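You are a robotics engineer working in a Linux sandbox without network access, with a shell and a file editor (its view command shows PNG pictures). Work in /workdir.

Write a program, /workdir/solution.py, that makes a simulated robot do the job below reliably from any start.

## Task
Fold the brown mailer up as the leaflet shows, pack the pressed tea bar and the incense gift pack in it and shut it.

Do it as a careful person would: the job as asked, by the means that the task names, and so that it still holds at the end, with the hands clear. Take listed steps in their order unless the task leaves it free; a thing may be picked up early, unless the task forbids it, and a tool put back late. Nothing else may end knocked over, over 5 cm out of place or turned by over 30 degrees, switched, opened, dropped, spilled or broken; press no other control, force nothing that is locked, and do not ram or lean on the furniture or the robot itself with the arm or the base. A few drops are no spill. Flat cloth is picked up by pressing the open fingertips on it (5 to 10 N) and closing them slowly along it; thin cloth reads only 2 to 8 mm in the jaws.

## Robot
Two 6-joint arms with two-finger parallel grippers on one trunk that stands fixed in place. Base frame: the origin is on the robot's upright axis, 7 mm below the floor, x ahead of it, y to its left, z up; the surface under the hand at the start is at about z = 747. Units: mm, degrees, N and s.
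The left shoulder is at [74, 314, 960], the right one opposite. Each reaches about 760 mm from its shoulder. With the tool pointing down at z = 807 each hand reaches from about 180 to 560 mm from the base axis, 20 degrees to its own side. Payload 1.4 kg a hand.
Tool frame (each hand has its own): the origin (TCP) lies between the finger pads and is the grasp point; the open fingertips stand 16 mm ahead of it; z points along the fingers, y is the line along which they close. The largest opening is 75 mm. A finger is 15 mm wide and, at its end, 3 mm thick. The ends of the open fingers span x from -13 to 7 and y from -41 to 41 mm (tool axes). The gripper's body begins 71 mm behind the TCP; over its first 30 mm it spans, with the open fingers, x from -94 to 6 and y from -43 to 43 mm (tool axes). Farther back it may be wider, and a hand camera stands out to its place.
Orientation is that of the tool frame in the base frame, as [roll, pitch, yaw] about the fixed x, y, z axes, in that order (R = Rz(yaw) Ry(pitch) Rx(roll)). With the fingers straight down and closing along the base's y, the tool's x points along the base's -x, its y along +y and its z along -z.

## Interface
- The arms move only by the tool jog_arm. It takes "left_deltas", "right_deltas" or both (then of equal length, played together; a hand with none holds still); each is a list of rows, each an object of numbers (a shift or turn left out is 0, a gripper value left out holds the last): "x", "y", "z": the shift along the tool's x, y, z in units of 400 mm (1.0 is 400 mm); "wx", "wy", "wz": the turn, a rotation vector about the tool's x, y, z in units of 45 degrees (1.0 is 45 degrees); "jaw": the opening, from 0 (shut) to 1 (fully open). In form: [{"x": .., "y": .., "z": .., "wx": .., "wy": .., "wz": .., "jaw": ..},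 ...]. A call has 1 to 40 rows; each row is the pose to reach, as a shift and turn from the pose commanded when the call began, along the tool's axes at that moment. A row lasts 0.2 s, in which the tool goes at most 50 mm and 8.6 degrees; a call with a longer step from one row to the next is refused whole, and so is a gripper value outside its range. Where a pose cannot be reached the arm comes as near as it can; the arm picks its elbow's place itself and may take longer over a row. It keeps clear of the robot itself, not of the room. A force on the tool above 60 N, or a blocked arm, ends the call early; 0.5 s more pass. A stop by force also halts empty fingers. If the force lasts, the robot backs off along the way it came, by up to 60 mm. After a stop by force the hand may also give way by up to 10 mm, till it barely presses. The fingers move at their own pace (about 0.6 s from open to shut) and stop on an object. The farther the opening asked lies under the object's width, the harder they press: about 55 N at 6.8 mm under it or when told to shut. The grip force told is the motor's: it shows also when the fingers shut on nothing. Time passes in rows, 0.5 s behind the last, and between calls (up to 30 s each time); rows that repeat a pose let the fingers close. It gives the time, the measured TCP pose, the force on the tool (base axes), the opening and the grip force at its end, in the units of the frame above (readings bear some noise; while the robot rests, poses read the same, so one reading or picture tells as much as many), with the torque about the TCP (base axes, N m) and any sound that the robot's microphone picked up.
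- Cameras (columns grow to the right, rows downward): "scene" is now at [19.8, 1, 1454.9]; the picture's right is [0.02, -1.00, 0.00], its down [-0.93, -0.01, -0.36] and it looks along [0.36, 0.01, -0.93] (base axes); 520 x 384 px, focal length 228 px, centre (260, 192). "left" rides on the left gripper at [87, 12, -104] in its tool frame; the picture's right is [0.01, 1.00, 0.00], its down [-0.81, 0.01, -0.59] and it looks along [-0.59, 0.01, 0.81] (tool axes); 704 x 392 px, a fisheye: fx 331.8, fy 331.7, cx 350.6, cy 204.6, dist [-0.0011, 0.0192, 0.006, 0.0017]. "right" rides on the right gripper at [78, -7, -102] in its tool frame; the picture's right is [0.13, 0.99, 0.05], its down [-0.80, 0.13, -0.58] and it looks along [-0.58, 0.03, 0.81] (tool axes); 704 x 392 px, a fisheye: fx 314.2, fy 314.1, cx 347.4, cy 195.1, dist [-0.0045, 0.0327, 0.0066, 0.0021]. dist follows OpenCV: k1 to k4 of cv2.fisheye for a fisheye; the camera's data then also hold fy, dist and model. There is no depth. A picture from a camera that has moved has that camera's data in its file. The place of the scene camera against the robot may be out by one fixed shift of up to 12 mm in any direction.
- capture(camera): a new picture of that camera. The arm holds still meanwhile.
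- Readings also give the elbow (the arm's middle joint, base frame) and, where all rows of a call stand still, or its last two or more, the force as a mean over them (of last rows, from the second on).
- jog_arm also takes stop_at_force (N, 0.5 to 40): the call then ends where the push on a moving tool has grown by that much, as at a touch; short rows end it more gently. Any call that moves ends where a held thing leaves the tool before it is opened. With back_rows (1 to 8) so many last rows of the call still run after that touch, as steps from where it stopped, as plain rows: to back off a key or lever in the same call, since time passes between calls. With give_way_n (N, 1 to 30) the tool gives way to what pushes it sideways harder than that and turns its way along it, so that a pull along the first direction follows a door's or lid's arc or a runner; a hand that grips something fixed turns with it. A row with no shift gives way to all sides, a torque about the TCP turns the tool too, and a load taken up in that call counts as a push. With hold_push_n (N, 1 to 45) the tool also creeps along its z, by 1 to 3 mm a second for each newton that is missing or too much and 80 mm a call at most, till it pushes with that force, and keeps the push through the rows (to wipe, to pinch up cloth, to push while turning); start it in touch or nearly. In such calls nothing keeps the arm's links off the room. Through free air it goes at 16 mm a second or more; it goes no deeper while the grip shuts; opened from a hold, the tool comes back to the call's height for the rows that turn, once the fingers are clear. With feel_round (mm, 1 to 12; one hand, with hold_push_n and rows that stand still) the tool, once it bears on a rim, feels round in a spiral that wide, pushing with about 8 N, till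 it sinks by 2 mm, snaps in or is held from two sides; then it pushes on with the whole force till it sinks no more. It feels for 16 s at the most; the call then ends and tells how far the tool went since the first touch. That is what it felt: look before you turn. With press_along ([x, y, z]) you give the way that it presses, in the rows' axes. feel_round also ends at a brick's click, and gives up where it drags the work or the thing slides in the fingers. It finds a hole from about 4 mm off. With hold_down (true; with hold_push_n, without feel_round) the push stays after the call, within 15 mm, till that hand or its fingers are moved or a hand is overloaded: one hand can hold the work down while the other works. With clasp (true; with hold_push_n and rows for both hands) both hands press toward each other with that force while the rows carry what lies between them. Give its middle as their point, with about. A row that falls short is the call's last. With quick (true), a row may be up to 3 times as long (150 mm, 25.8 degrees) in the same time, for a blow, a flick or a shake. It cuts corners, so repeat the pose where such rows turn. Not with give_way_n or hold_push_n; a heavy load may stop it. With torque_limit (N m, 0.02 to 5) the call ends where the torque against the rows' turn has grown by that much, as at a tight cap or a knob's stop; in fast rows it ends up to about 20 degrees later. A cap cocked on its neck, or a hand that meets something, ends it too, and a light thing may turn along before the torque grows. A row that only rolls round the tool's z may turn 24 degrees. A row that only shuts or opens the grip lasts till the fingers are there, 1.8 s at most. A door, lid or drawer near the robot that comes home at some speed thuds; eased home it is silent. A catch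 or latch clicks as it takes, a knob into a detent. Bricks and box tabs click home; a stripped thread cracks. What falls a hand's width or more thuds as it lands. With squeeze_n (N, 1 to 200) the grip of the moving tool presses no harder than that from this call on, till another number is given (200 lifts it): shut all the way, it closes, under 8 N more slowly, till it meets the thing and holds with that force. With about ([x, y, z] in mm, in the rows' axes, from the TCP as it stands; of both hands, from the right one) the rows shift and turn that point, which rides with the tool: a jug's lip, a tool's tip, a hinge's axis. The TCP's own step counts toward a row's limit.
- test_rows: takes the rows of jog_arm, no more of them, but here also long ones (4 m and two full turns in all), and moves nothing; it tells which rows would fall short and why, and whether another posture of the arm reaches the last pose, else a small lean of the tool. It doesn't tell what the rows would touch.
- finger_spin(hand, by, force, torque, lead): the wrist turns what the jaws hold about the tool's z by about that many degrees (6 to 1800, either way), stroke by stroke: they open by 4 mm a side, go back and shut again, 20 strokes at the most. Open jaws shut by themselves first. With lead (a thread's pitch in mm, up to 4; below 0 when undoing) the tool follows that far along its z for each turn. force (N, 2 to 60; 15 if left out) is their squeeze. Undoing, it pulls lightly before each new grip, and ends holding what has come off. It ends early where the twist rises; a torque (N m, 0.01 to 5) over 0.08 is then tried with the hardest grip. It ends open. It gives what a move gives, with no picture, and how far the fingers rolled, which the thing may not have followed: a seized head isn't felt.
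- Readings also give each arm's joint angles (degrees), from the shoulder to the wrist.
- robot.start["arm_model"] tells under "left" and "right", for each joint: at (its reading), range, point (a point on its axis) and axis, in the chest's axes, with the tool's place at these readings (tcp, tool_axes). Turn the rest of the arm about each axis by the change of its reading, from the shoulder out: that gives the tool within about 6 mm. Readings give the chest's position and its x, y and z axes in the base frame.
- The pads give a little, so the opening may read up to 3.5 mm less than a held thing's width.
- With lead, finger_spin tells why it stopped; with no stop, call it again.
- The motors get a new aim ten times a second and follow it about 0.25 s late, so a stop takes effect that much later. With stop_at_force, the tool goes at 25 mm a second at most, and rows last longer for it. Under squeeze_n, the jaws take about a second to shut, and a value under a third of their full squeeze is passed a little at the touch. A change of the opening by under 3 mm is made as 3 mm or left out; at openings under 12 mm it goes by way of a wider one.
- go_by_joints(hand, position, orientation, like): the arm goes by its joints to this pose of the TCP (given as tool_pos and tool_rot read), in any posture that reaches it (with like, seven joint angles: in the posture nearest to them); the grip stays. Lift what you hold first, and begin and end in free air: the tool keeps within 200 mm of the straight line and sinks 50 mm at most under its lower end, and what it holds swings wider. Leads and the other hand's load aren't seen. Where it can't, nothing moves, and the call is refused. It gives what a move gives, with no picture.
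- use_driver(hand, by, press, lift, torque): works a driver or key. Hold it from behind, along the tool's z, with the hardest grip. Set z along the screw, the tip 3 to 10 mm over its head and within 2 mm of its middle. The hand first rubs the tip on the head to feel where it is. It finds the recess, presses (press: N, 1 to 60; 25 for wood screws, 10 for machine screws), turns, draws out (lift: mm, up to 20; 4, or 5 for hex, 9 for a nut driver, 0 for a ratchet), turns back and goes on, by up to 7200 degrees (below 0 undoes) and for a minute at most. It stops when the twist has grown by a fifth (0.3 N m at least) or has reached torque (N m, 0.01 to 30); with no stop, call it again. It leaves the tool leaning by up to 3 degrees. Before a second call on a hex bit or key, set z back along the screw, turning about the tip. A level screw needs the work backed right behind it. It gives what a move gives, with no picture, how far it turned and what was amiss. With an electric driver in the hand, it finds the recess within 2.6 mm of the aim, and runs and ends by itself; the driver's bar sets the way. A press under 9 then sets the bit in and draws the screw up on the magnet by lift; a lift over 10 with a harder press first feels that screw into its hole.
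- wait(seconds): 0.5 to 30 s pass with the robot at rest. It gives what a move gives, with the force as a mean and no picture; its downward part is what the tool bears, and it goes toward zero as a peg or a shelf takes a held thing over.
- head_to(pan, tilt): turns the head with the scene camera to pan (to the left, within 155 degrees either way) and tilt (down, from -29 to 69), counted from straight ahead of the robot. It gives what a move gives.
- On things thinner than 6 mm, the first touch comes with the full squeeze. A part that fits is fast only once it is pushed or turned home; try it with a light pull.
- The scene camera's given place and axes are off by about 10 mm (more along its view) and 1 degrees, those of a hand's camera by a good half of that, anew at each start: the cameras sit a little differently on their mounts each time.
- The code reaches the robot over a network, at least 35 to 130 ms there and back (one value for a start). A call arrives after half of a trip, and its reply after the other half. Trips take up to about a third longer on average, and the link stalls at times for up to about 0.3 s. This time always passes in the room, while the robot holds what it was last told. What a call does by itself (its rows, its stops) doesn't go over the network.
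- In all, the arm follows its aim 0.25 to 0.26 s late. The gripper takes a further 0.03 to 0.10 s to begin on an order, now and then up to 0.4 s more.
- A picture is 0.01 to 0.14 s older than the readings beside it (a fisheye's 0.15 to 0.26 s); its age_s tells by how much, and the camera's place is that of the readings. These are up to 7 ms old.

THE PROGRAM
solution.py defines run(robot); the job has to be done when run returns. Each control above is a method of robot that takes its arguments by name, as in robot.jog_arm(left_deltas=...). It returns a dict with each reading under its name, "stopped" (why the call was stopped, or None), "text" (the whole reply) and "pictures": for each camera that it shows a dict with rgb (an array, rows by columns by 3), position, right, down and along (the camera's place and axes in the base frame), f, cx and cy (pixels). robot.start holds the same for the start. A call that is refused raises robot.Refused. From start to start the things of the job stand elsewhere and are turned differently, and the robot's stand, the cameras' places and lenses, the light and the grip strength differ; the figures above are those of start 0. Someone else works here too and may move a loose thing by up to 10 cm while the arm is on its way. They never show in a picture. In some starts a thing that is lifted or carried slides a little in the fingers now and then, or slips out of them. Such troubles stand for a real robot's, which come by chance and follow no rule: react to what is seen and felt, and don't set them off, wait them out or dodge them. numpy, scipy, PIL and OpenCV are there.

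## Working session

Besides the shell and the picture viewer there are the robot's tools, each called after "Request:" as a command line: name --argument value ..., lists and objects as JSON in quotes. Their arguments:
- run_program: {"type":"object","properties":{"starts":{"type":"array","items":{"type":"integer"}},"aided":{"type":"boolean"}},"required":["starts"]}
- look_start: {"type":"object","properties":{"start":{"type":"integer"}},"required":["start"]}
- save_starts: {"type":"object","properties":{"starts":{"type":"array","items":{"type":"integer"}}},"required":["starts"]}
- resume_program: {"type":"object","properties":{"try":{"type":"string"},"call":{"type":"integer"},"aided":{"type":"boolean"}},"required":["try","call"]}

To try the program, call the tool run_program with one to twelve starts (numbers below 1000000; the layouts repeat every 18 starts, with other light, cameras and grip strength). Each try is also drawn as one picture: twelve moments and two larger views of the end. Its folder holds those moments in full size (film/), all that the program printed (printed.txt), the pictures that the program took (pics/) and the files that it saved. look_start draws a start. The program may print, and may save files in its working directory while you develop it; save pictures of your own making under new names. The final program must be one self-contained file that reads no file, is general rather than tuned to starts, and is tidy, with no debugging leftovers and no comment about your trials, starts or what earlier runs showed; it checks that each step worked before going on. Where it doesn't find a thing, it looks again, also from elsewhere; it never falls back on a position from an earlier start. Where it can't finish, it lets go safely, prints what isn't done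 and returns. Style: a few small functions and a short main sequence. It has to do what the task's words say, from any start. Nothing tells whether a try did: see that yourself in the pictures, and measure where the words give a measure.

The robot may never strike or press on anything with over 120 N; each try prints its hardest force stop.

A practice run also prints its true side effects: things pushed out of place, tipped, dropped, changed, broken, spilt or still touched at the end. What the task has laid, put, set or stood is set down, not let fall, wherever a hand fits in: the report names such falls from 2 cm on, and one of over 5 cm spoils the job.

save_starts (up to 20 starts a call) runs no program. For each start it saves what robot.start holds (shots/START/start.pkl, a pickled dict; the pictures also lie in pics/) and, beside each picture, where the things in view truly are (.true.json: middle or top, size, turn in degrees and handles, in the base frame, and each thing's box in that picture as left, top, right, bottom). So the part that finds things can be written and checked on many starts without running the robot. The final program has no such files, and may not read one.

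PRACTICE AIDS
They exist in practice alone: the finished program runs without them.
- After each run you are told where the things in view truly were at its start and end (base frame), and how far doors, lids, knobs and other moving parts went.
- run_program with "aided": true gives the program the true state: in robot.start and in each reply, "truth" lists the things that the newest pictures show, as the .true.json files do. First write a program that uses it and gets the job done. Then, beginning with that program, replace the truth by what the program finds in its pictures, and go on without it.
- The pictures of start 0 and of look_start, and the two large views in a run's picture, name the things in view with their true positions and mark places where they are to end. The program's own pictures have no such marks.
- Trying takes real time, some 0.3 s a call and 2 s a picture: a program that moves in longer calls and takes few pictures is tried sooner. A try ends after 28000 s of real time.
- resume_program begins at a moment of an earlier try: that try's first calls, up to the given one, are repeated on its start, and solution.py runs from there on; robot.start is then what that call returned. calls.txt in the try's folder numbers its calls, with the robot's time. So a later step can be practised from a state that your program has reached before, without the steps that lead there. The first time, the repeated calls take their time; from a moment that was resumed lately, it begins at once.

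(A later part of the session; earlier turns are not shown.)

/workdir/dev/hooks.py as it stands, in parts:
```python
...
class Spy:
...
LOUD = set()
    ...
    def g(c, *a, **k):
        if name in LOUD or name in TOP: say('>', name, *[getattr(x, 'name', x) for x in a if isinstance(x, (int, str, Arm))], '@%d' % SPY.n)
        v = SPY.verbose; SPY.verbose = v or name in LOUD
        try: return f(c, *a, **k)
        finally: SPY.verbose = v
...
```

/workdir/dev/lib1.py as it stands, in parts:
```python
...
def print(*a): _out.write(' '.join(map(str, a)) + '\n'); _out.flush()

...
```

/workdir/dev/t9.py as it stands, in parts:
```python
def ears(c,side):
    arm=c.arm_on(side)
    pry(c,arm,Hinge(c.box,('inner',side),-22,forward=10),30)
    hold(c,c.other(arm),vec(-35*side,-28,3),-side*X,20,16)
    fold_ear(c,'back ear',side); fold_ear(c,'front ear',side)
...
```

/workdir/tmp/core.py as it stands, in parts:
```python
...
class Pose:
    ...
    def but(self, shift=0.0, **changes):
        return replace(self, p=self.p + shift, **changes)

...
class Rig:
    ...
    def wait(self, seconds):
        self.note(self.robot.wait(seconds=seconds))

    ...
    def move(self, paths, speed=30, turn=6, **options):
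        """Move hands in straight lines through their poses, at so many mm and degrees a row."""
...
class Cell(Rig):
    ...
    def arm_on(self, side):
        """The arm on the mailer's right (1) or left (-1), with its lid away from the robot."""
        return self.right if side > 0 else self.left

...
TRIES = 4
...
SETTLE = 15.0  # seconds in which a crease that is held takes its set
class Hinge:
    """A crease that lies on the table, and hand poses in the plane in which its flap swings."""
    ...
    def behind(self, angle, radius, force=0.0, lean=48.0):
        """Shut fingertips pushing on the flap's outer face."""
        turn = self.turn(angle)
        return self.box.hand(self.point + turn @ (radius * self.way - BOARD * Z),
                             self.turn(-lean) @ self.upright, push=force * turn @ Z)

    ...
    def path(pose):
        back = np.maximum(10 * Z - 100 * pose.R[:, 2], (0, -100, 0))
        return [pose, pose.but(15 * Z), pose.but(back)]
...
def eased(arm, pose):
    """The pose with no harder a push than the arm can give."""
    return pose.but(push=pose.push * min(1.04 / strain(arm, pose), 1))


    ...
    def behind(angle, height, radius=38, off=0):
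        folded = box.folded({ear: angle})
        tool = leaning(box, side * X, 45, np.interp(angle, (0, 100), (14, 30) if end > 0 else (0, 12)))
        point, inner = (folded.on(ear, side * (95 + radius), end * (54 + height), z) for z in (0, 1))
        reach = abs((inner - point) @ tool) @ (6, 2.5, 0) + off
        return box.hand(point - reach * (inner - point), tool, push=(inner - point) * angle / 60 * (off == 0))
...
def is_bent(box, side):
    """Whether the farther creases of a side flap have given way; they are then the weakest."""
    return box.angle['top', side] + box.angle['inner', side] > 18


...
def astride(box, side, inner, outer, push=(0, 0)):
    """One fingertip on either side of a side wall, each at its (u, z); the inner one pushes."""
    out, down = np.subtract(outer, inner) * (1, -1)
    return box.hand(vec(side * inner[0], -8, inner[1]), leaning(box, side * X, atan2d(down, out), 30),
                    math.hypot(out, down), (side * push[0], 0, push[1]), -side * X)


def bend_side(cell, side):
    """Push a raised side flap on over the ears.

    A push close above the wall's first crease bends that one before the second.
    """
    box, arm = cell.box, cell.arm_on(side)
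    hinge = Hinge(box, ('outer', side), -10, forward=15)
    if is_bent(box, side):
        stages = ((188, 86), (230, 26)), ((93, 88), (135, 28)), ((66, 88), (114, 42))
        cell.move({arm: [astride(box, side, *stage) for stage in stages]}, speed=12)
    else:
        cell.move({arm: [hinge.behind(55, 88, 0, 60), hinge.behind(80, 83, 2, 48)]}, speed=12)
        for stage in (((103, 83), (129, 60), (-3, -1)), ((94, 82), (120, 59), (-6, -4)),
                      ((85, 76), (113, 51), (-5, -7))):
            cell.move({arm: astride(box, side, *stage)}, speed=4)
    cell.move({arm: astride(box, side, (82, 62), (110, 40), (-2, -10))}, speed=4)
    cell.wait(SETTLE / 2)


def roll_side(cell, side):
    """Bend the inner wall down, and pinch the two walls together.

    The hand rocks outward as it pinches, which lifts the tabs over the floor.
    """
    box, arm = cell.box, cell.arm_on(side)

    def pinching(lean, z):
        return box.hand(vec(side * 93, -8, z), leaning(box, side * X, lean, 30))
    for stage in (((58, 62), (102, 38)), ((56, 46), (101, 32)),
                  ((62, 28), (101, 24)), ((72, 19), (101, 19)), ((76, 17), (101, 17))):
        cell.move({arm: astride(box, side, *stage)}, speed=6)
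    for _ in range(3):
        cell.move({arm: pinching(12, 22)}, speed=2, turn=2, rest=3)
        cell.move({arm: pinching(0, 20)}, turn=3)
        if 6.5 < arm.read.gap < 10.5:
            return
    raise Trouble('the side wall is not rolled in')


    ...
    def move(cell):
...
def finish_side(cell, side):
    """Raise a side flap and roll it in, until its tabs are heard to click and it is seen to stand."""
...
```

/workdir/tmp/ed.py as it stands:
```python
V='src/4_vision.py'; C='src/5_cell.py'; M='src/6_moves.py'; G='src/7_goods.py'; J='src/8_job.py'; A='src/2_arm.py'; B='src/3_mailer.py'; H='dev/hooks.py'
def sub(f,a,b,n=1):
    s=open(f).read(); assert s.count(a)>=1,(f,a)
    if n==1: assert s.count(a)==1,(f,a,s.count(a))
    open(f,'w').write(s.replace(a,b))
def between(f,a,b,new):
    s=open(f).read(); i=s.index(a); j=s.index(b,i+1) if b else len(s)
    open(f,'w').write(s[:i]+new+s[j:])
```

```bash
cd /workdir && python3 - <<'E'
import sys; sys.path.insert(0,'tmp')
from ed import *
between(M,"def bend_side(cell, side):","def roll_side(",'''def bend_side(cell, side, firmer):
    """Push a raised side flap on over the ears.

    A push close above the wall's first crease bends that one before the second.
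    It would slide the tray, so meanwhile the other hand presses so many times firmer.
    """
    box, arm, holder = cell.box, cell.arm_on(side), cell.arm_on(-side)
    hinge, holding = Hinge(box, ('outer', side), -10, forward=15), holder.aim
    if is_bent(box, side):
        stages = ((188, 86), (230, 26)), ((93, 88), (135, 28)), ((66, 88), (114, 42))
        cell.move({arm: [astride(box, side, *stage) for stage in stages]}, speed=12)
    else:
        cell.move({arm: [hinge.behind(55, 88, 0, 60), hinge.behind(80, 83, 2, 48)]}, speed=12)
        pressing = eased(holder, holding.but(push=firmer * holding.push))
        for stage in (((103, 83), (129, 60), (-3, -1)), ((94, 82), (120, 59), (-6, -4)),
                      ((85, 76), (113, 51), (-5, -7))):
            cell.move({arm: astride(box, side, *stage), holder: pressing}, speed=4)
    cell.move({arm: astride(box, side, (82, 62), (110, 40), (-2, -10)), holder: holding}, speed=4)
    cell.wait(SETTLE / 2)


''')
sub(J,"        bend_side(cell, side)\n","        bend_side(cell, side, 2.2 if first else 1)\n")
E
cat > dev/t22.py <<'E'
def trial(c):
    LOUD.update(['bend_side','roll_side'])
    global TRIES; TRIES=1
    finish_side(c,1)
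E
./mk t22 080_start90 ears
```

```text
resume 080_start90 358
```

Request:
resume_program --try "080_start90" --call 358 --aided true

```text
start 90: the program ran to its end; ended at 916 s after 57 calls; force stops 0; side effects: none; picture: runs/081_start90/film.png
truly, at the start (base frame, mm): brown mailer middle [326.0, 63.0, 749.0], turned -89.0 degrees; pressed tea bar middle [373.0, 350.0, 755.0], turned -83.0 degrees; brown mailer inside top [330.0, 63.0, 750.0], turned -89.0 degrees; incense gift pack middle [337.0, -251.0, 755.0], turned 53.0 degrees; brown mailer right wall top middle [330.0, -98.0, 749.0], turned to 0.0 degrees (shut 90.0, open 0.0); brown mailer left inner wall middle [322.0, 256.0, 749.0], turned to 0.0 degrees (shut 90.0, open 0.0); brown mailer right inner wall middle [331.0, -130.0, 749.0], turned to 0.0 degrees (shut 90.0, open 0.0); brown mailer right outer wall middle [329.0, -65.0, 749.0], turned to -0.0 degrees (shut 90.0, open 0.0); brown mailer left wall top middle [323.0, 224.0, 749.0], turned to 0.0 degrees (shut 90.0, open 0.0); brown mailer left outer wall middle [323.0, 191.0, 749.0], turned to -0.0 degrees (shut 90.0, open 0.0); brown mailer right front ear middle [247.0, -58.0, 749.0], turned to -0.0 degrees (shut 90.0, open 0.0); brown mailer left back ear middle [406.0, 183.0, 749.0], turned to 0.0 degrees (shut 90.0, open 0.0); brown mailer right back ear middle [411.0, -54.0, 749.0], turned to 0.0 degrees (shut 90.0, open 0.0); brown mailer left front ear middle [242.0, 180.0, 749.0], turned to -0.0 degrees (shut 90.0, open 0.0); brown mailer left lid wing middle [490.0, 175.0, 749.0], turned to 0.0 degrees (shut 90.0, open 0.0); brown mailer front wall middle [243.0, 61.0, 749.0], turned to 0.0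 degrees (shut 90.0, open 0.0)
truly, at the end (base frame, mm): brown mailer middle [415.0, 73.0, 749.0], turned -82.0 degrees; pressed tea bar middle [396.0, 416.0, 755.0], turned 0.0 degrees; brown mailer inside top [419.0, 73.0, 750.0], turned -82.0 degrees; incense gift pack middle [384.0, -410.0, 755.0], turned 0.0 degrees; brown mailer left lid wing middle [484.0, 192.0, 856.0], turned to 0.4 degrees (shut 90.0, open 0.0); brown mailer left inner wall middle [388.0, 264.0, 749.0], turned to 0.2 degrees (shut 90.0, open 0.0); brown mailer left back ear middle [440.0, 175.0, 782.0], turned to 83.1 degrees (shut 90.0, open 0.0); brown mailer left wall top middle [392.0, 232.0, 749.0], turned to 0.4 degrees (shut 90.0, open 0.0); brown mailer left outer wall middle [397.0, 199.0, 749.0], turned to 0.0 degrees (shut 90.0, open 0.0); brown mailer left front ear middle [369.0, 161.0, 779.0], turned to 91.7 degrees (shut 90.0, open 0.0); brown mailer tuck flap middle [513.0, 87.0, 932.0], turned to 18.9 degrees (shut 90.0, open 0.0); brown mailer lid middle [499.0, 85.0, 856.0], turned to -0.4 degrees (shut 90.0, open 0.0); brown mailer right inner wall middle [434.0, -55.0, 831.0], turned to 1.5 degrees (shut 90.0, open 0.0); brown mailer right wall top middle [435.0, -60.0, 799.0], turned to 45.7 degrees (shut 90.0, open 0.0); brown mailer back wall middle [477.0, 82.0, 777.0], turned to 74.1 degrees (shut 90.0, open 0.0); brown mailer front wall middle [359.0, 64.0, 778.0], turned to 83.5 degrees (shut 90.0, open 0.0)
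truly, parts that move: brown mailer right wall top turns from 90 (shut) to 0 (open) degrees: 0 at the start, -0.1 to 80.2 on the way, 45.7 at the end; brown mailer left inner wall turns from 90 (shut) to 0 (open) degrees: 0 at the start, 0 to 0.2 on the way, 0.2 at the end; brown mailer right inner wall turns from 90 (shut) to 0 (open) degrees: 0 at the start, 0 to 13.4 on the way, 1.5 at the end; brown mailer right outer wall turns from 90 (shut) to 0 (open) degrees: -0 at the start, -0 to 92.1 on the way, 52 at the end; brown mailer left wall top turns from 90 (shut) to 0 (open) degrees: 0 at the start, 0 to 0.4 on the way, 0.4 at the end; brown mailer left outer wall turns from 90 (shut) to 0 (open) degrees: -0 at the start, -0 to 3.9 on the way, 0 at the end; brown mailer right front ear turns from 90 (shut) to 0 (open) degrees: -0 at the start, -6.9 to 153.3 on the way, 91.5 at the end; brown mailer left back ear turns from 90 (shut) to 0 (open) degrees: 0 at the start, 0 to 139.4 on the way, 83.1 at the end
Backing off: the side wall is not rolled in
```

```bash
cd /workdir && ./oo 081_start90 | cut -c1-190 | grep -v "| *$"
```

```text
Tue Jan 5 04:45:28 UTC 2027
#### /workdir/runs/081_start90
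> raise_side 1 @359  look 376 p2 (806, [0, 0, 0]) [396.5 7.8] -89 err [0.5 0.8] 0.0 | F=84 B=66 Tk=19 Rfe=92 Rbe=84 Ro=51 Lfe=92 Lbe=83
> press_ears -1 @378  glance 371 [6.7 -1.2 0. ] -88.9 ('F', 87, 91) ('B', 81, 80)
> bend_side 1 @388 389 r[111.6 -9.7 88.1] F[0 -1 -2] g0.0/42 | Ro=83 Rbe=88 F=91
390 l[-84.2 -3.9 48.8] F[-1 0 27] g31.0/0 r[112.7 -13.3 71.2] F[1 2 1] g34.2/0 | Rt=4.5 Ri=2.5 Lfe=89 Lbe=80 Ro=90 Lo=2 Rbe=90 F=92 M(404, 6, 751, -89, 2)
391 l[-81.2 -3.9 53.5] F[-2 1 27] g31.1/0 r[109.6 -15.4 62.3] F[6 -2 3] g34.0/0 | Rt=13.8 Ri=6.1 Lfe=90 Rfe=103 Lo=1 Rbe=93 M(403, 8, 749, -89, 0)
392 l[-81.3 -3.7 53.4] F[-1 1 26] g31.1/0 r[103.9 -14.9 55.7] F[6 -2 8] g37.1/0 | Rt=53.9 Rfe=107 Rbe=94
393 l[-81.2 1.6 59.6] F[-2 1 13] g31.7/0 r[97.9 -9.3 53.4] F[6 -2 15] g34.9/3 | Rt=71.3 Rfe=92 Lfe=96 Lbe=85 Ri=9.2 M(406, 13, 749, -88, 0)
394 | Rt=73.9 Ro=90
> roll_side 1 @395 396 r[75.1 -0.1 58. ] F[1 -1 0] g50.0/0 | Rt=79.1 Ro=88 Lfe=99 M(407, 15, 749, -88, 0)
397 r[70.9 7.6 56.7] F[3 -2 6] g47.0/0 | Rt=80.0 Ri=12.8 Lfe=102 Lbe=88 M(413, 18, 749, -84, 0)
398 r[64.8 23.5 60.8] F[6 -4 11] g39.8/3 | Lfe=110 Lbe=96 M(421, 26, 749, -78, 0)
399 r[63.7 29.6 63.1] F[3 -4 14] g29.5/4 | Rt=79.3 Lfe=117 Lbe=99 M(423, 32, 749, -76, 0)
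400 r[63.2 31.2 63.1] F[1 -4 16] g25.4/4 | Rt=80.2 B=83 M(424, 32, 749, -76, 0)
401 r[70.5 36.3 65.8] F[-1 2 6] g0.0/42 | Rt=76.9 Ri=1.5 Lfe=119 Ro=85 Rbe=88 M(424, 33, 749, -75, 0)
402 r[74.2 36.2 61.7] F[3 -2 12] g0.0/43 | Rt=47.9 Ro=89 Rbe=89
403 r[80.7 36.6 61.2] F[1 2 6] g0.0/42 | Rt=47.1 Ro=81 Rbe=88
404 r[77.9 36.7 61.9] F[3 -1 10] g0.0/42 | Ro=86 Lbe=100 Rbe=89
405 r[84.1 37.3 60.8] F[1 2 7] g0.0/42 | Ro=77 Rbe=87
406 r[78.8 36.8 61.7] F[3 -1 12] g0.0/42 | Ro=84 Rbe=88
MISHAP the side wall is not rolled in
 look 415 p9 (776, [0, 0, 0]) [415.5 73.4] -81 err [0.5 0.4] 0.5 Rt=-20 Ri=19 | B=74 Rt=46
Traceback (most recent call last):
 File "solution.py", line 2068, in run
 trial(c)
 ~~~~~^^^
 File "solution.py", line 2117, in trial
 finish_side(c,1)
 ~~~~~~~~~~~^^^^^
 File "solution.py", line 1914, in finish_side
 raise Trouble('the tabs of a side wall do not go into their slots')
<run_path>.Trouble: the tabs of a side wall do not go into their slots

END 415 | true F=84 B=74 Tk=19 Rfe=92 Rbe=84 Ro=52 Rt=46 Lfe=92 Lbe=83
```

```bash
cd /workdir && cat > tmp/fb.py <<'E'
import sys,re,glob
for pat in sys.argv[1:]:
  for d in sorted(glob.glob('/workdir/runs/'+pat+'_*')):
    try: L=open(d+'/all.txt').read().split('\n')
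    except: continue
    A={};o=[]
    for l in L:
        if re.match(r'\d+ ',l): A|={k:float(v) for k,v in re.findall(r'(\w+)=(-?[\d.]+)',l)}
        m=re.match(r'> (bend_side|roll_side|sink_tabs) (-?1)',l)
        if m:
            s='R' if m[2]=='1' else 'L'; g=lambda *k:'/'.join('%.0f'%A.get(x,0) for x in k)
            o.append({'bend_side':'| '+s+' '+g('F','B'),'roll_side':'b '+g(s+'o',s+'t',s+'i')+(' '+g('F','B'))*(s=='R'),'sink_tabs':'p '+g(s+'t')}[m[1]])
    if o: print(d[14:].replace('_start',' ').ljust(7),' '.join(o)[:110])
E
python3 tmp/fb.py 069 070 076 080
```

```text
069 30  | R 84/83 b 91/96/29 87/85 p 77 | L 88/88 b 86/93/16 p 76
069 33  | R 88/86 b 85/89/24 89/87 p 69 | L 88/88 b 86/90/29 p 74
069 34  | R 88/83 b 88/96/34 90/85 p 71 | L 88/88 b 83/91/16 p 74
069 48  | R 82/87 b 88/95/42 85/88 p 71 | L 87/89 b 86/92/22 p 78
069 51  | R 87/89 b 87/93/30 89/90 p 70 | L 88/90 b 88/99/28 p 74
069 52  | R 88/85 b 85/94/13 88/87 p 72 | L 88/87 b 86/91/23 p 72
070 36  | R 88/86 b 88/98/27 91/88 p 70 | L 88/88 b 88/92/36 p 69
070 37  | R 87/84 b 88/99/20 90/87 p 72 | L 88/88 b 87/93/24 p 73
070 38  | R 85/88 b 88/98/16 88/89 p 74 | L 88/89 b 85/91/20 p 74
070 39  | R 90/83 b 88/92/42 91/85 p 77 | L 88/88 b 89/99/32 p 77
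070 40  | R 89/83 b 68/1/1 92/88 | R 87/80 b 88/68/78 89/84 p 72 | L 90/88 b 89/99/20 p 73
070 41  | R 87/86 b 88/98/22 88/88 p 71 | L 88/88 b 86/91/26 p 70
070 42  | R 88/86 b 88/98/29 90/89 p 76 | L 88/89 b 87/99/24 p 77
070 43  | R 88/83 b 86/93/17 91/86 p 73 | L 88/88 b 88/99/23 p 72
070 44  | R 87/90 b 90/100/23 88/90 p 69 | L 87/91 b 90/99/29 p 72
070 45  | R 92/86 b 85/92/17 92/86 p 69 | L 88/88 b 84/89/22 p 69
076 102 | R 84/81 b 90/84/41 86/83 p 78
076 107 | R 88/87 b 85/88/28 90/88 p 76 | L 87/88 b 86/89/30 p 69
080 102 | R 89/84 b 89/98/37 91/86 p 71 | L 90/88 b 88/99/25 p 74
080 103 | R 85/87 b 88/99/13 87/88 p 73 | L 88/88 b 90/99/18 p 71
080 105 | R 88/84 b 88/99/28 89/87 p 70 | L 89/88 b 88/99/16 p 72
080 106 | R 87/88 b 86/91/22 90/90 p 71 | L 89/89 b 88/99/29 p 69
080 90  | R 90/80 b 68/1/2 93/83 | R 90/82 b 62/1/1 90/93 | R 89/82 b 64/1/1 90/93 | R 89/82 b 63/1/1 89/93
080 91  | R 89/80 b 87/81/42 89/83 p 78 | L 90/88 b 88/99/15 p 68
080 92  | R 88/86 b 83/91/16 89/87 p 72 | L 90/88 b 82/92/14 p 69
080 93  | R 89/86 b 88/98/25 91/89 p 69 | L 90/90 b 88/99/27 p 77
080 95  | R 87/86 b 90/99/21 89/88 p 69 | L 89/88 b 85/89/22 p 69
080 97  | R 91/80 b 90/6/1 93/79 | R 88/85 b 90/100/15 90/87 p 76 | L 90/88 b 90/99/14 p 72
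```

```bash
cd /workdir && wc -l src/*
```

```text
  100 src/1_math.py
  240 src/2_arm.py
  149 src/3_mailer.py
  370 src/4_vision.py
  234 src/5_cell.py
  577 src/6_moves.py
  135 src/7_goods.py
  184 src/8_job.py
 1989 total
```

```bash
cd /workdir && cat src/8_job.py
```

```text
# ---------------------------------------------------------------- the job

def get_ready(cell):
    """Find the blank, calibrate on it, and choose where to turn it and where to work on it."""
    cell.note(cell.robot.head_to(pan=0, tilt=HEAD_TILT))
    cell.survey()
    table = cell.table = Table(cell.view(), cell.box)
    central, off_beam = (-abs(GROUND[..., 1]), -24), (2 * GROUND[..., 0], 2 * 384)
    for_wrists = cv2.erode(table.to_leaflet, np.ones((300 // CELL, 1))), 200
    cell.turning_place = table.place_near((385, 0), central, (table.to_edge, 125), (table.to_leaflet, RADIUS + 20))
    cell.work_place = table.place_near((396, 0), central, (table.to_edge, 85), off_beam, for_wrists) + (MIDDLE[1], 0)
    say('places', cell.turning_place, cell.work_place)  #DEV


def make_room(cell):
    """Move the cartons aside if they lie where the blank or the hands will pass."""
    box, sideways = cell.box, cell.box.placed(cell.turning_place, 180 * round(cell.box.angle['base'] / 180))
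    busy = footprint(*way_to(box, cell.turning_place, cell.turning_place, sideways.angle['base']),
                     *way_to(sideways, cell.turning_place, cell.work_place, AWAY))
    for name in (TEA, INCENSE):
        for _ in range(TRIES):
            if at_place(busy, see_good(cell, name).middle) > 110:
                break
            with cell.mishaps():
                put_aside(cell, name, *pick(cell, name), busy)
    cell.park()
    cell.look()


def fold(cell, move, expected, yaw=None, slack=12):
    """Make a move until the creases are seen to stand about as expected."""
    for attempt in range(TRIES + 1):
        if all(cell.box.angle[name] > angle - slack - 3 * max(attempt - 1, 0) for name, angle in expected.items()):
            return
        if attempt == TRIES:
            raise Trouble('the card does not stay folded')
        if yaw is not None:
            carry(cell, yaw)
        with cell.mishaps():
            move(cell)
        cell.look(expected)


def fold_front_and_back(cell):
    sideways, surveyed = 180 * round(cell.box.angle['base'] / 180), cell.box.origin
    fold(cell, pry_front, {'front': 27})
    fold(cell, raise_front, {'front': 62}, slack=16)
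    mark(cell, 'front')  #DEV
    carry(cell, sideways)
    if norm(cell.box.origin - surveyed) > 120:
        cell.survey()
    fold(cell, overfold_front, {'front': 82}, sideways)
    mark(cell, 'side')  #DEV
    fold(cell, raise_back, {'back': 60}, sideways, slack=16)
    fold(cell, overfold_back, {'front': 86, 'back': 79}, sideways, slack=7)
    mark(cell, 'back')  #DEV


def fold_ears(cell, sides=(1, -1)):
    def move(cell):
        if cell.box.angle['outer', -side] > 82:
            press_home(cell, -side)
        else:
            hold(cell, cell.arm_on(-side), vec(-35 * side, -24, BOARD), leaning(cell.box, -side * X, 20, 12))
        for name in ('back ear', 'front ear'):
            if cell.box.angle[name, side] < 78:
                fold_ear(cell, name, side)
        let_go(cell, cell.arm_on(-side))
    for side in sides:
        fold(cell, move, {('back ear', side): 86, ('front ear', side): 86}, AWAY)


def rolled(side):
    return dict.fromkeys([('outer', side), ('top', side), ('inner', side), 'front', 'back'], 90)


def close_side(cell, side):
    """Roll a raised side flap in and press it home, while the other hand holds the other side."""
    box, arm, holder = cell.box, cell.arm_on(side), cell.arm_on(-side)
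    first = box.angle['outer', -side] < 82
    cell.approach({arm: Hinge(box, ('outer', side), -10, forward=15).behind(22, 115, 0, 60)})
    (press_ears if first else press_home)(cell, -side)
    cell.glance(arm, {'front': 87, 'back': 84})
    if box.angle['outer', side] < 82:
        bend_side(cell, side, 2.2 if first else 1)
        if first:
            cell.move({holder: holder.aim.but(-Z, gap=26)}, speed=2)
        roll_side(cell, side)
        sink_tabs(cell, side)
        cell.box = cell.box.folded(rolled(side))
    press_home(cell, side)
    let_go(cell, arm, holder)


def finish_side(cell, side):
    """Raise a side flap and roll it in, until its tabs are heard to click and it is seen to stand."""
    for _ in range(TRIES):
        fold(cell, lambda cell: raise_side(cell, side), {('outer', side): 52, ('top', side): 0}, AWAY, slack=20)
        carry(cell, AWAY)
        clicks = cell.clicks
        with cell.mishaps():
            close_side(cell, side)
        cell.look(rolled(side))
        if cell.clicks > clicks and cell.box.angle['outer', side] > 82:
            mark(cell, 'side%d' % side)  #DEV
            return
    raise Trouble('the tabs of a side wall do not go into their slots')


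def finish_sides(cell):
    """The hand that holds the left ears for the right side drags them open, so they are folded anew."""
    mark(cell, 'ears')  #DEV
    finish_side(cell, 1)
    cell.box = cell.box.folded({('back ear', -1): 65, ('front ear', -1): 65})
    fold_ears(cell, [-1])
    finish_side(cell, -1)


def pack(cell, name):
    """Lay a carton in the tray, until it is seen there."""
    for _ in range(TRIES + 2):
        carry(cell, AWAY, slack=1.5)
        with cell.mishaps():
            arm, lean = pick(cell, name)
            if lean:
                put_aside(cell, name, arm, lean, footprint(cell.box))
                continue
            lay_in(cell, name, arm)
        cell.look()
        place = (see_good(cell, name).middle - cell.box.origin) @ cell.box.axes
        say('packed at', place)  #DEV
        if abs(place[0]) < 60 and abs(place[1]) < 45:
            mark(cell, name[:3])  #DEV
            return
    raise Trouble(f'the {name} is not in the mailer')


def fold_wings_and_tuck(cell):
    def wing(cell):
        press_home(cell, -side)
        fold_wing(cell, side)
        let_go(cell, cell.arm_on(-side))
    for side in (1, -1):
        fold(cell, wing, {('wing', side): 89}, AWAY, slack=4.5)
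    mark(cell, 'wings')  #DEV
    fold(cell, fold_tuck, {'tuck': 54}, AWAY, slack=20)
    mark(cell, 'tuck')  #DEV


def shut(cell):
    def move(cell):
        if cell.box.angle['lid'] < 35:
            fold_wings_and_tuck(cell)
            carry(cell, AWAY, slack=2)
        shut_lid(cell)
    fold(cell, move, {'lid': 91, 'tuck': 88}, slack=6)


STEPS = (
    ('find the blank', get_ready),
    ('make room for it', make_room),
    ('fold up the front and back walls', fold_front_and_back),
    ('fold in the ears', fold_ears),
    ('roll the side walls over them', finish_sides),
    (f'pack the {TEA}', lambda cell: pack(cell, TEA)),
    (f'pack the {INCENSE}', lambda cell: pack(cell, INCENSE)),
    ('fold the wings and the tuck flap', fold_wings_and_tuck),
    ('shut the lid', shut),
)


def run(robot):
    cell = Cell(robot)
    for done, (_, step) in enumerate(STEPS):
        try:
            step(cell)
        except (Trouble, robot.Refused) as trouble:
            print(f'Stopped: {trouble}. Not done:', '; '.join(name for name, _ in STEPS[done:]))
            cell.back_off()
            break
    with cell.mishaps():
        cell.park()
```

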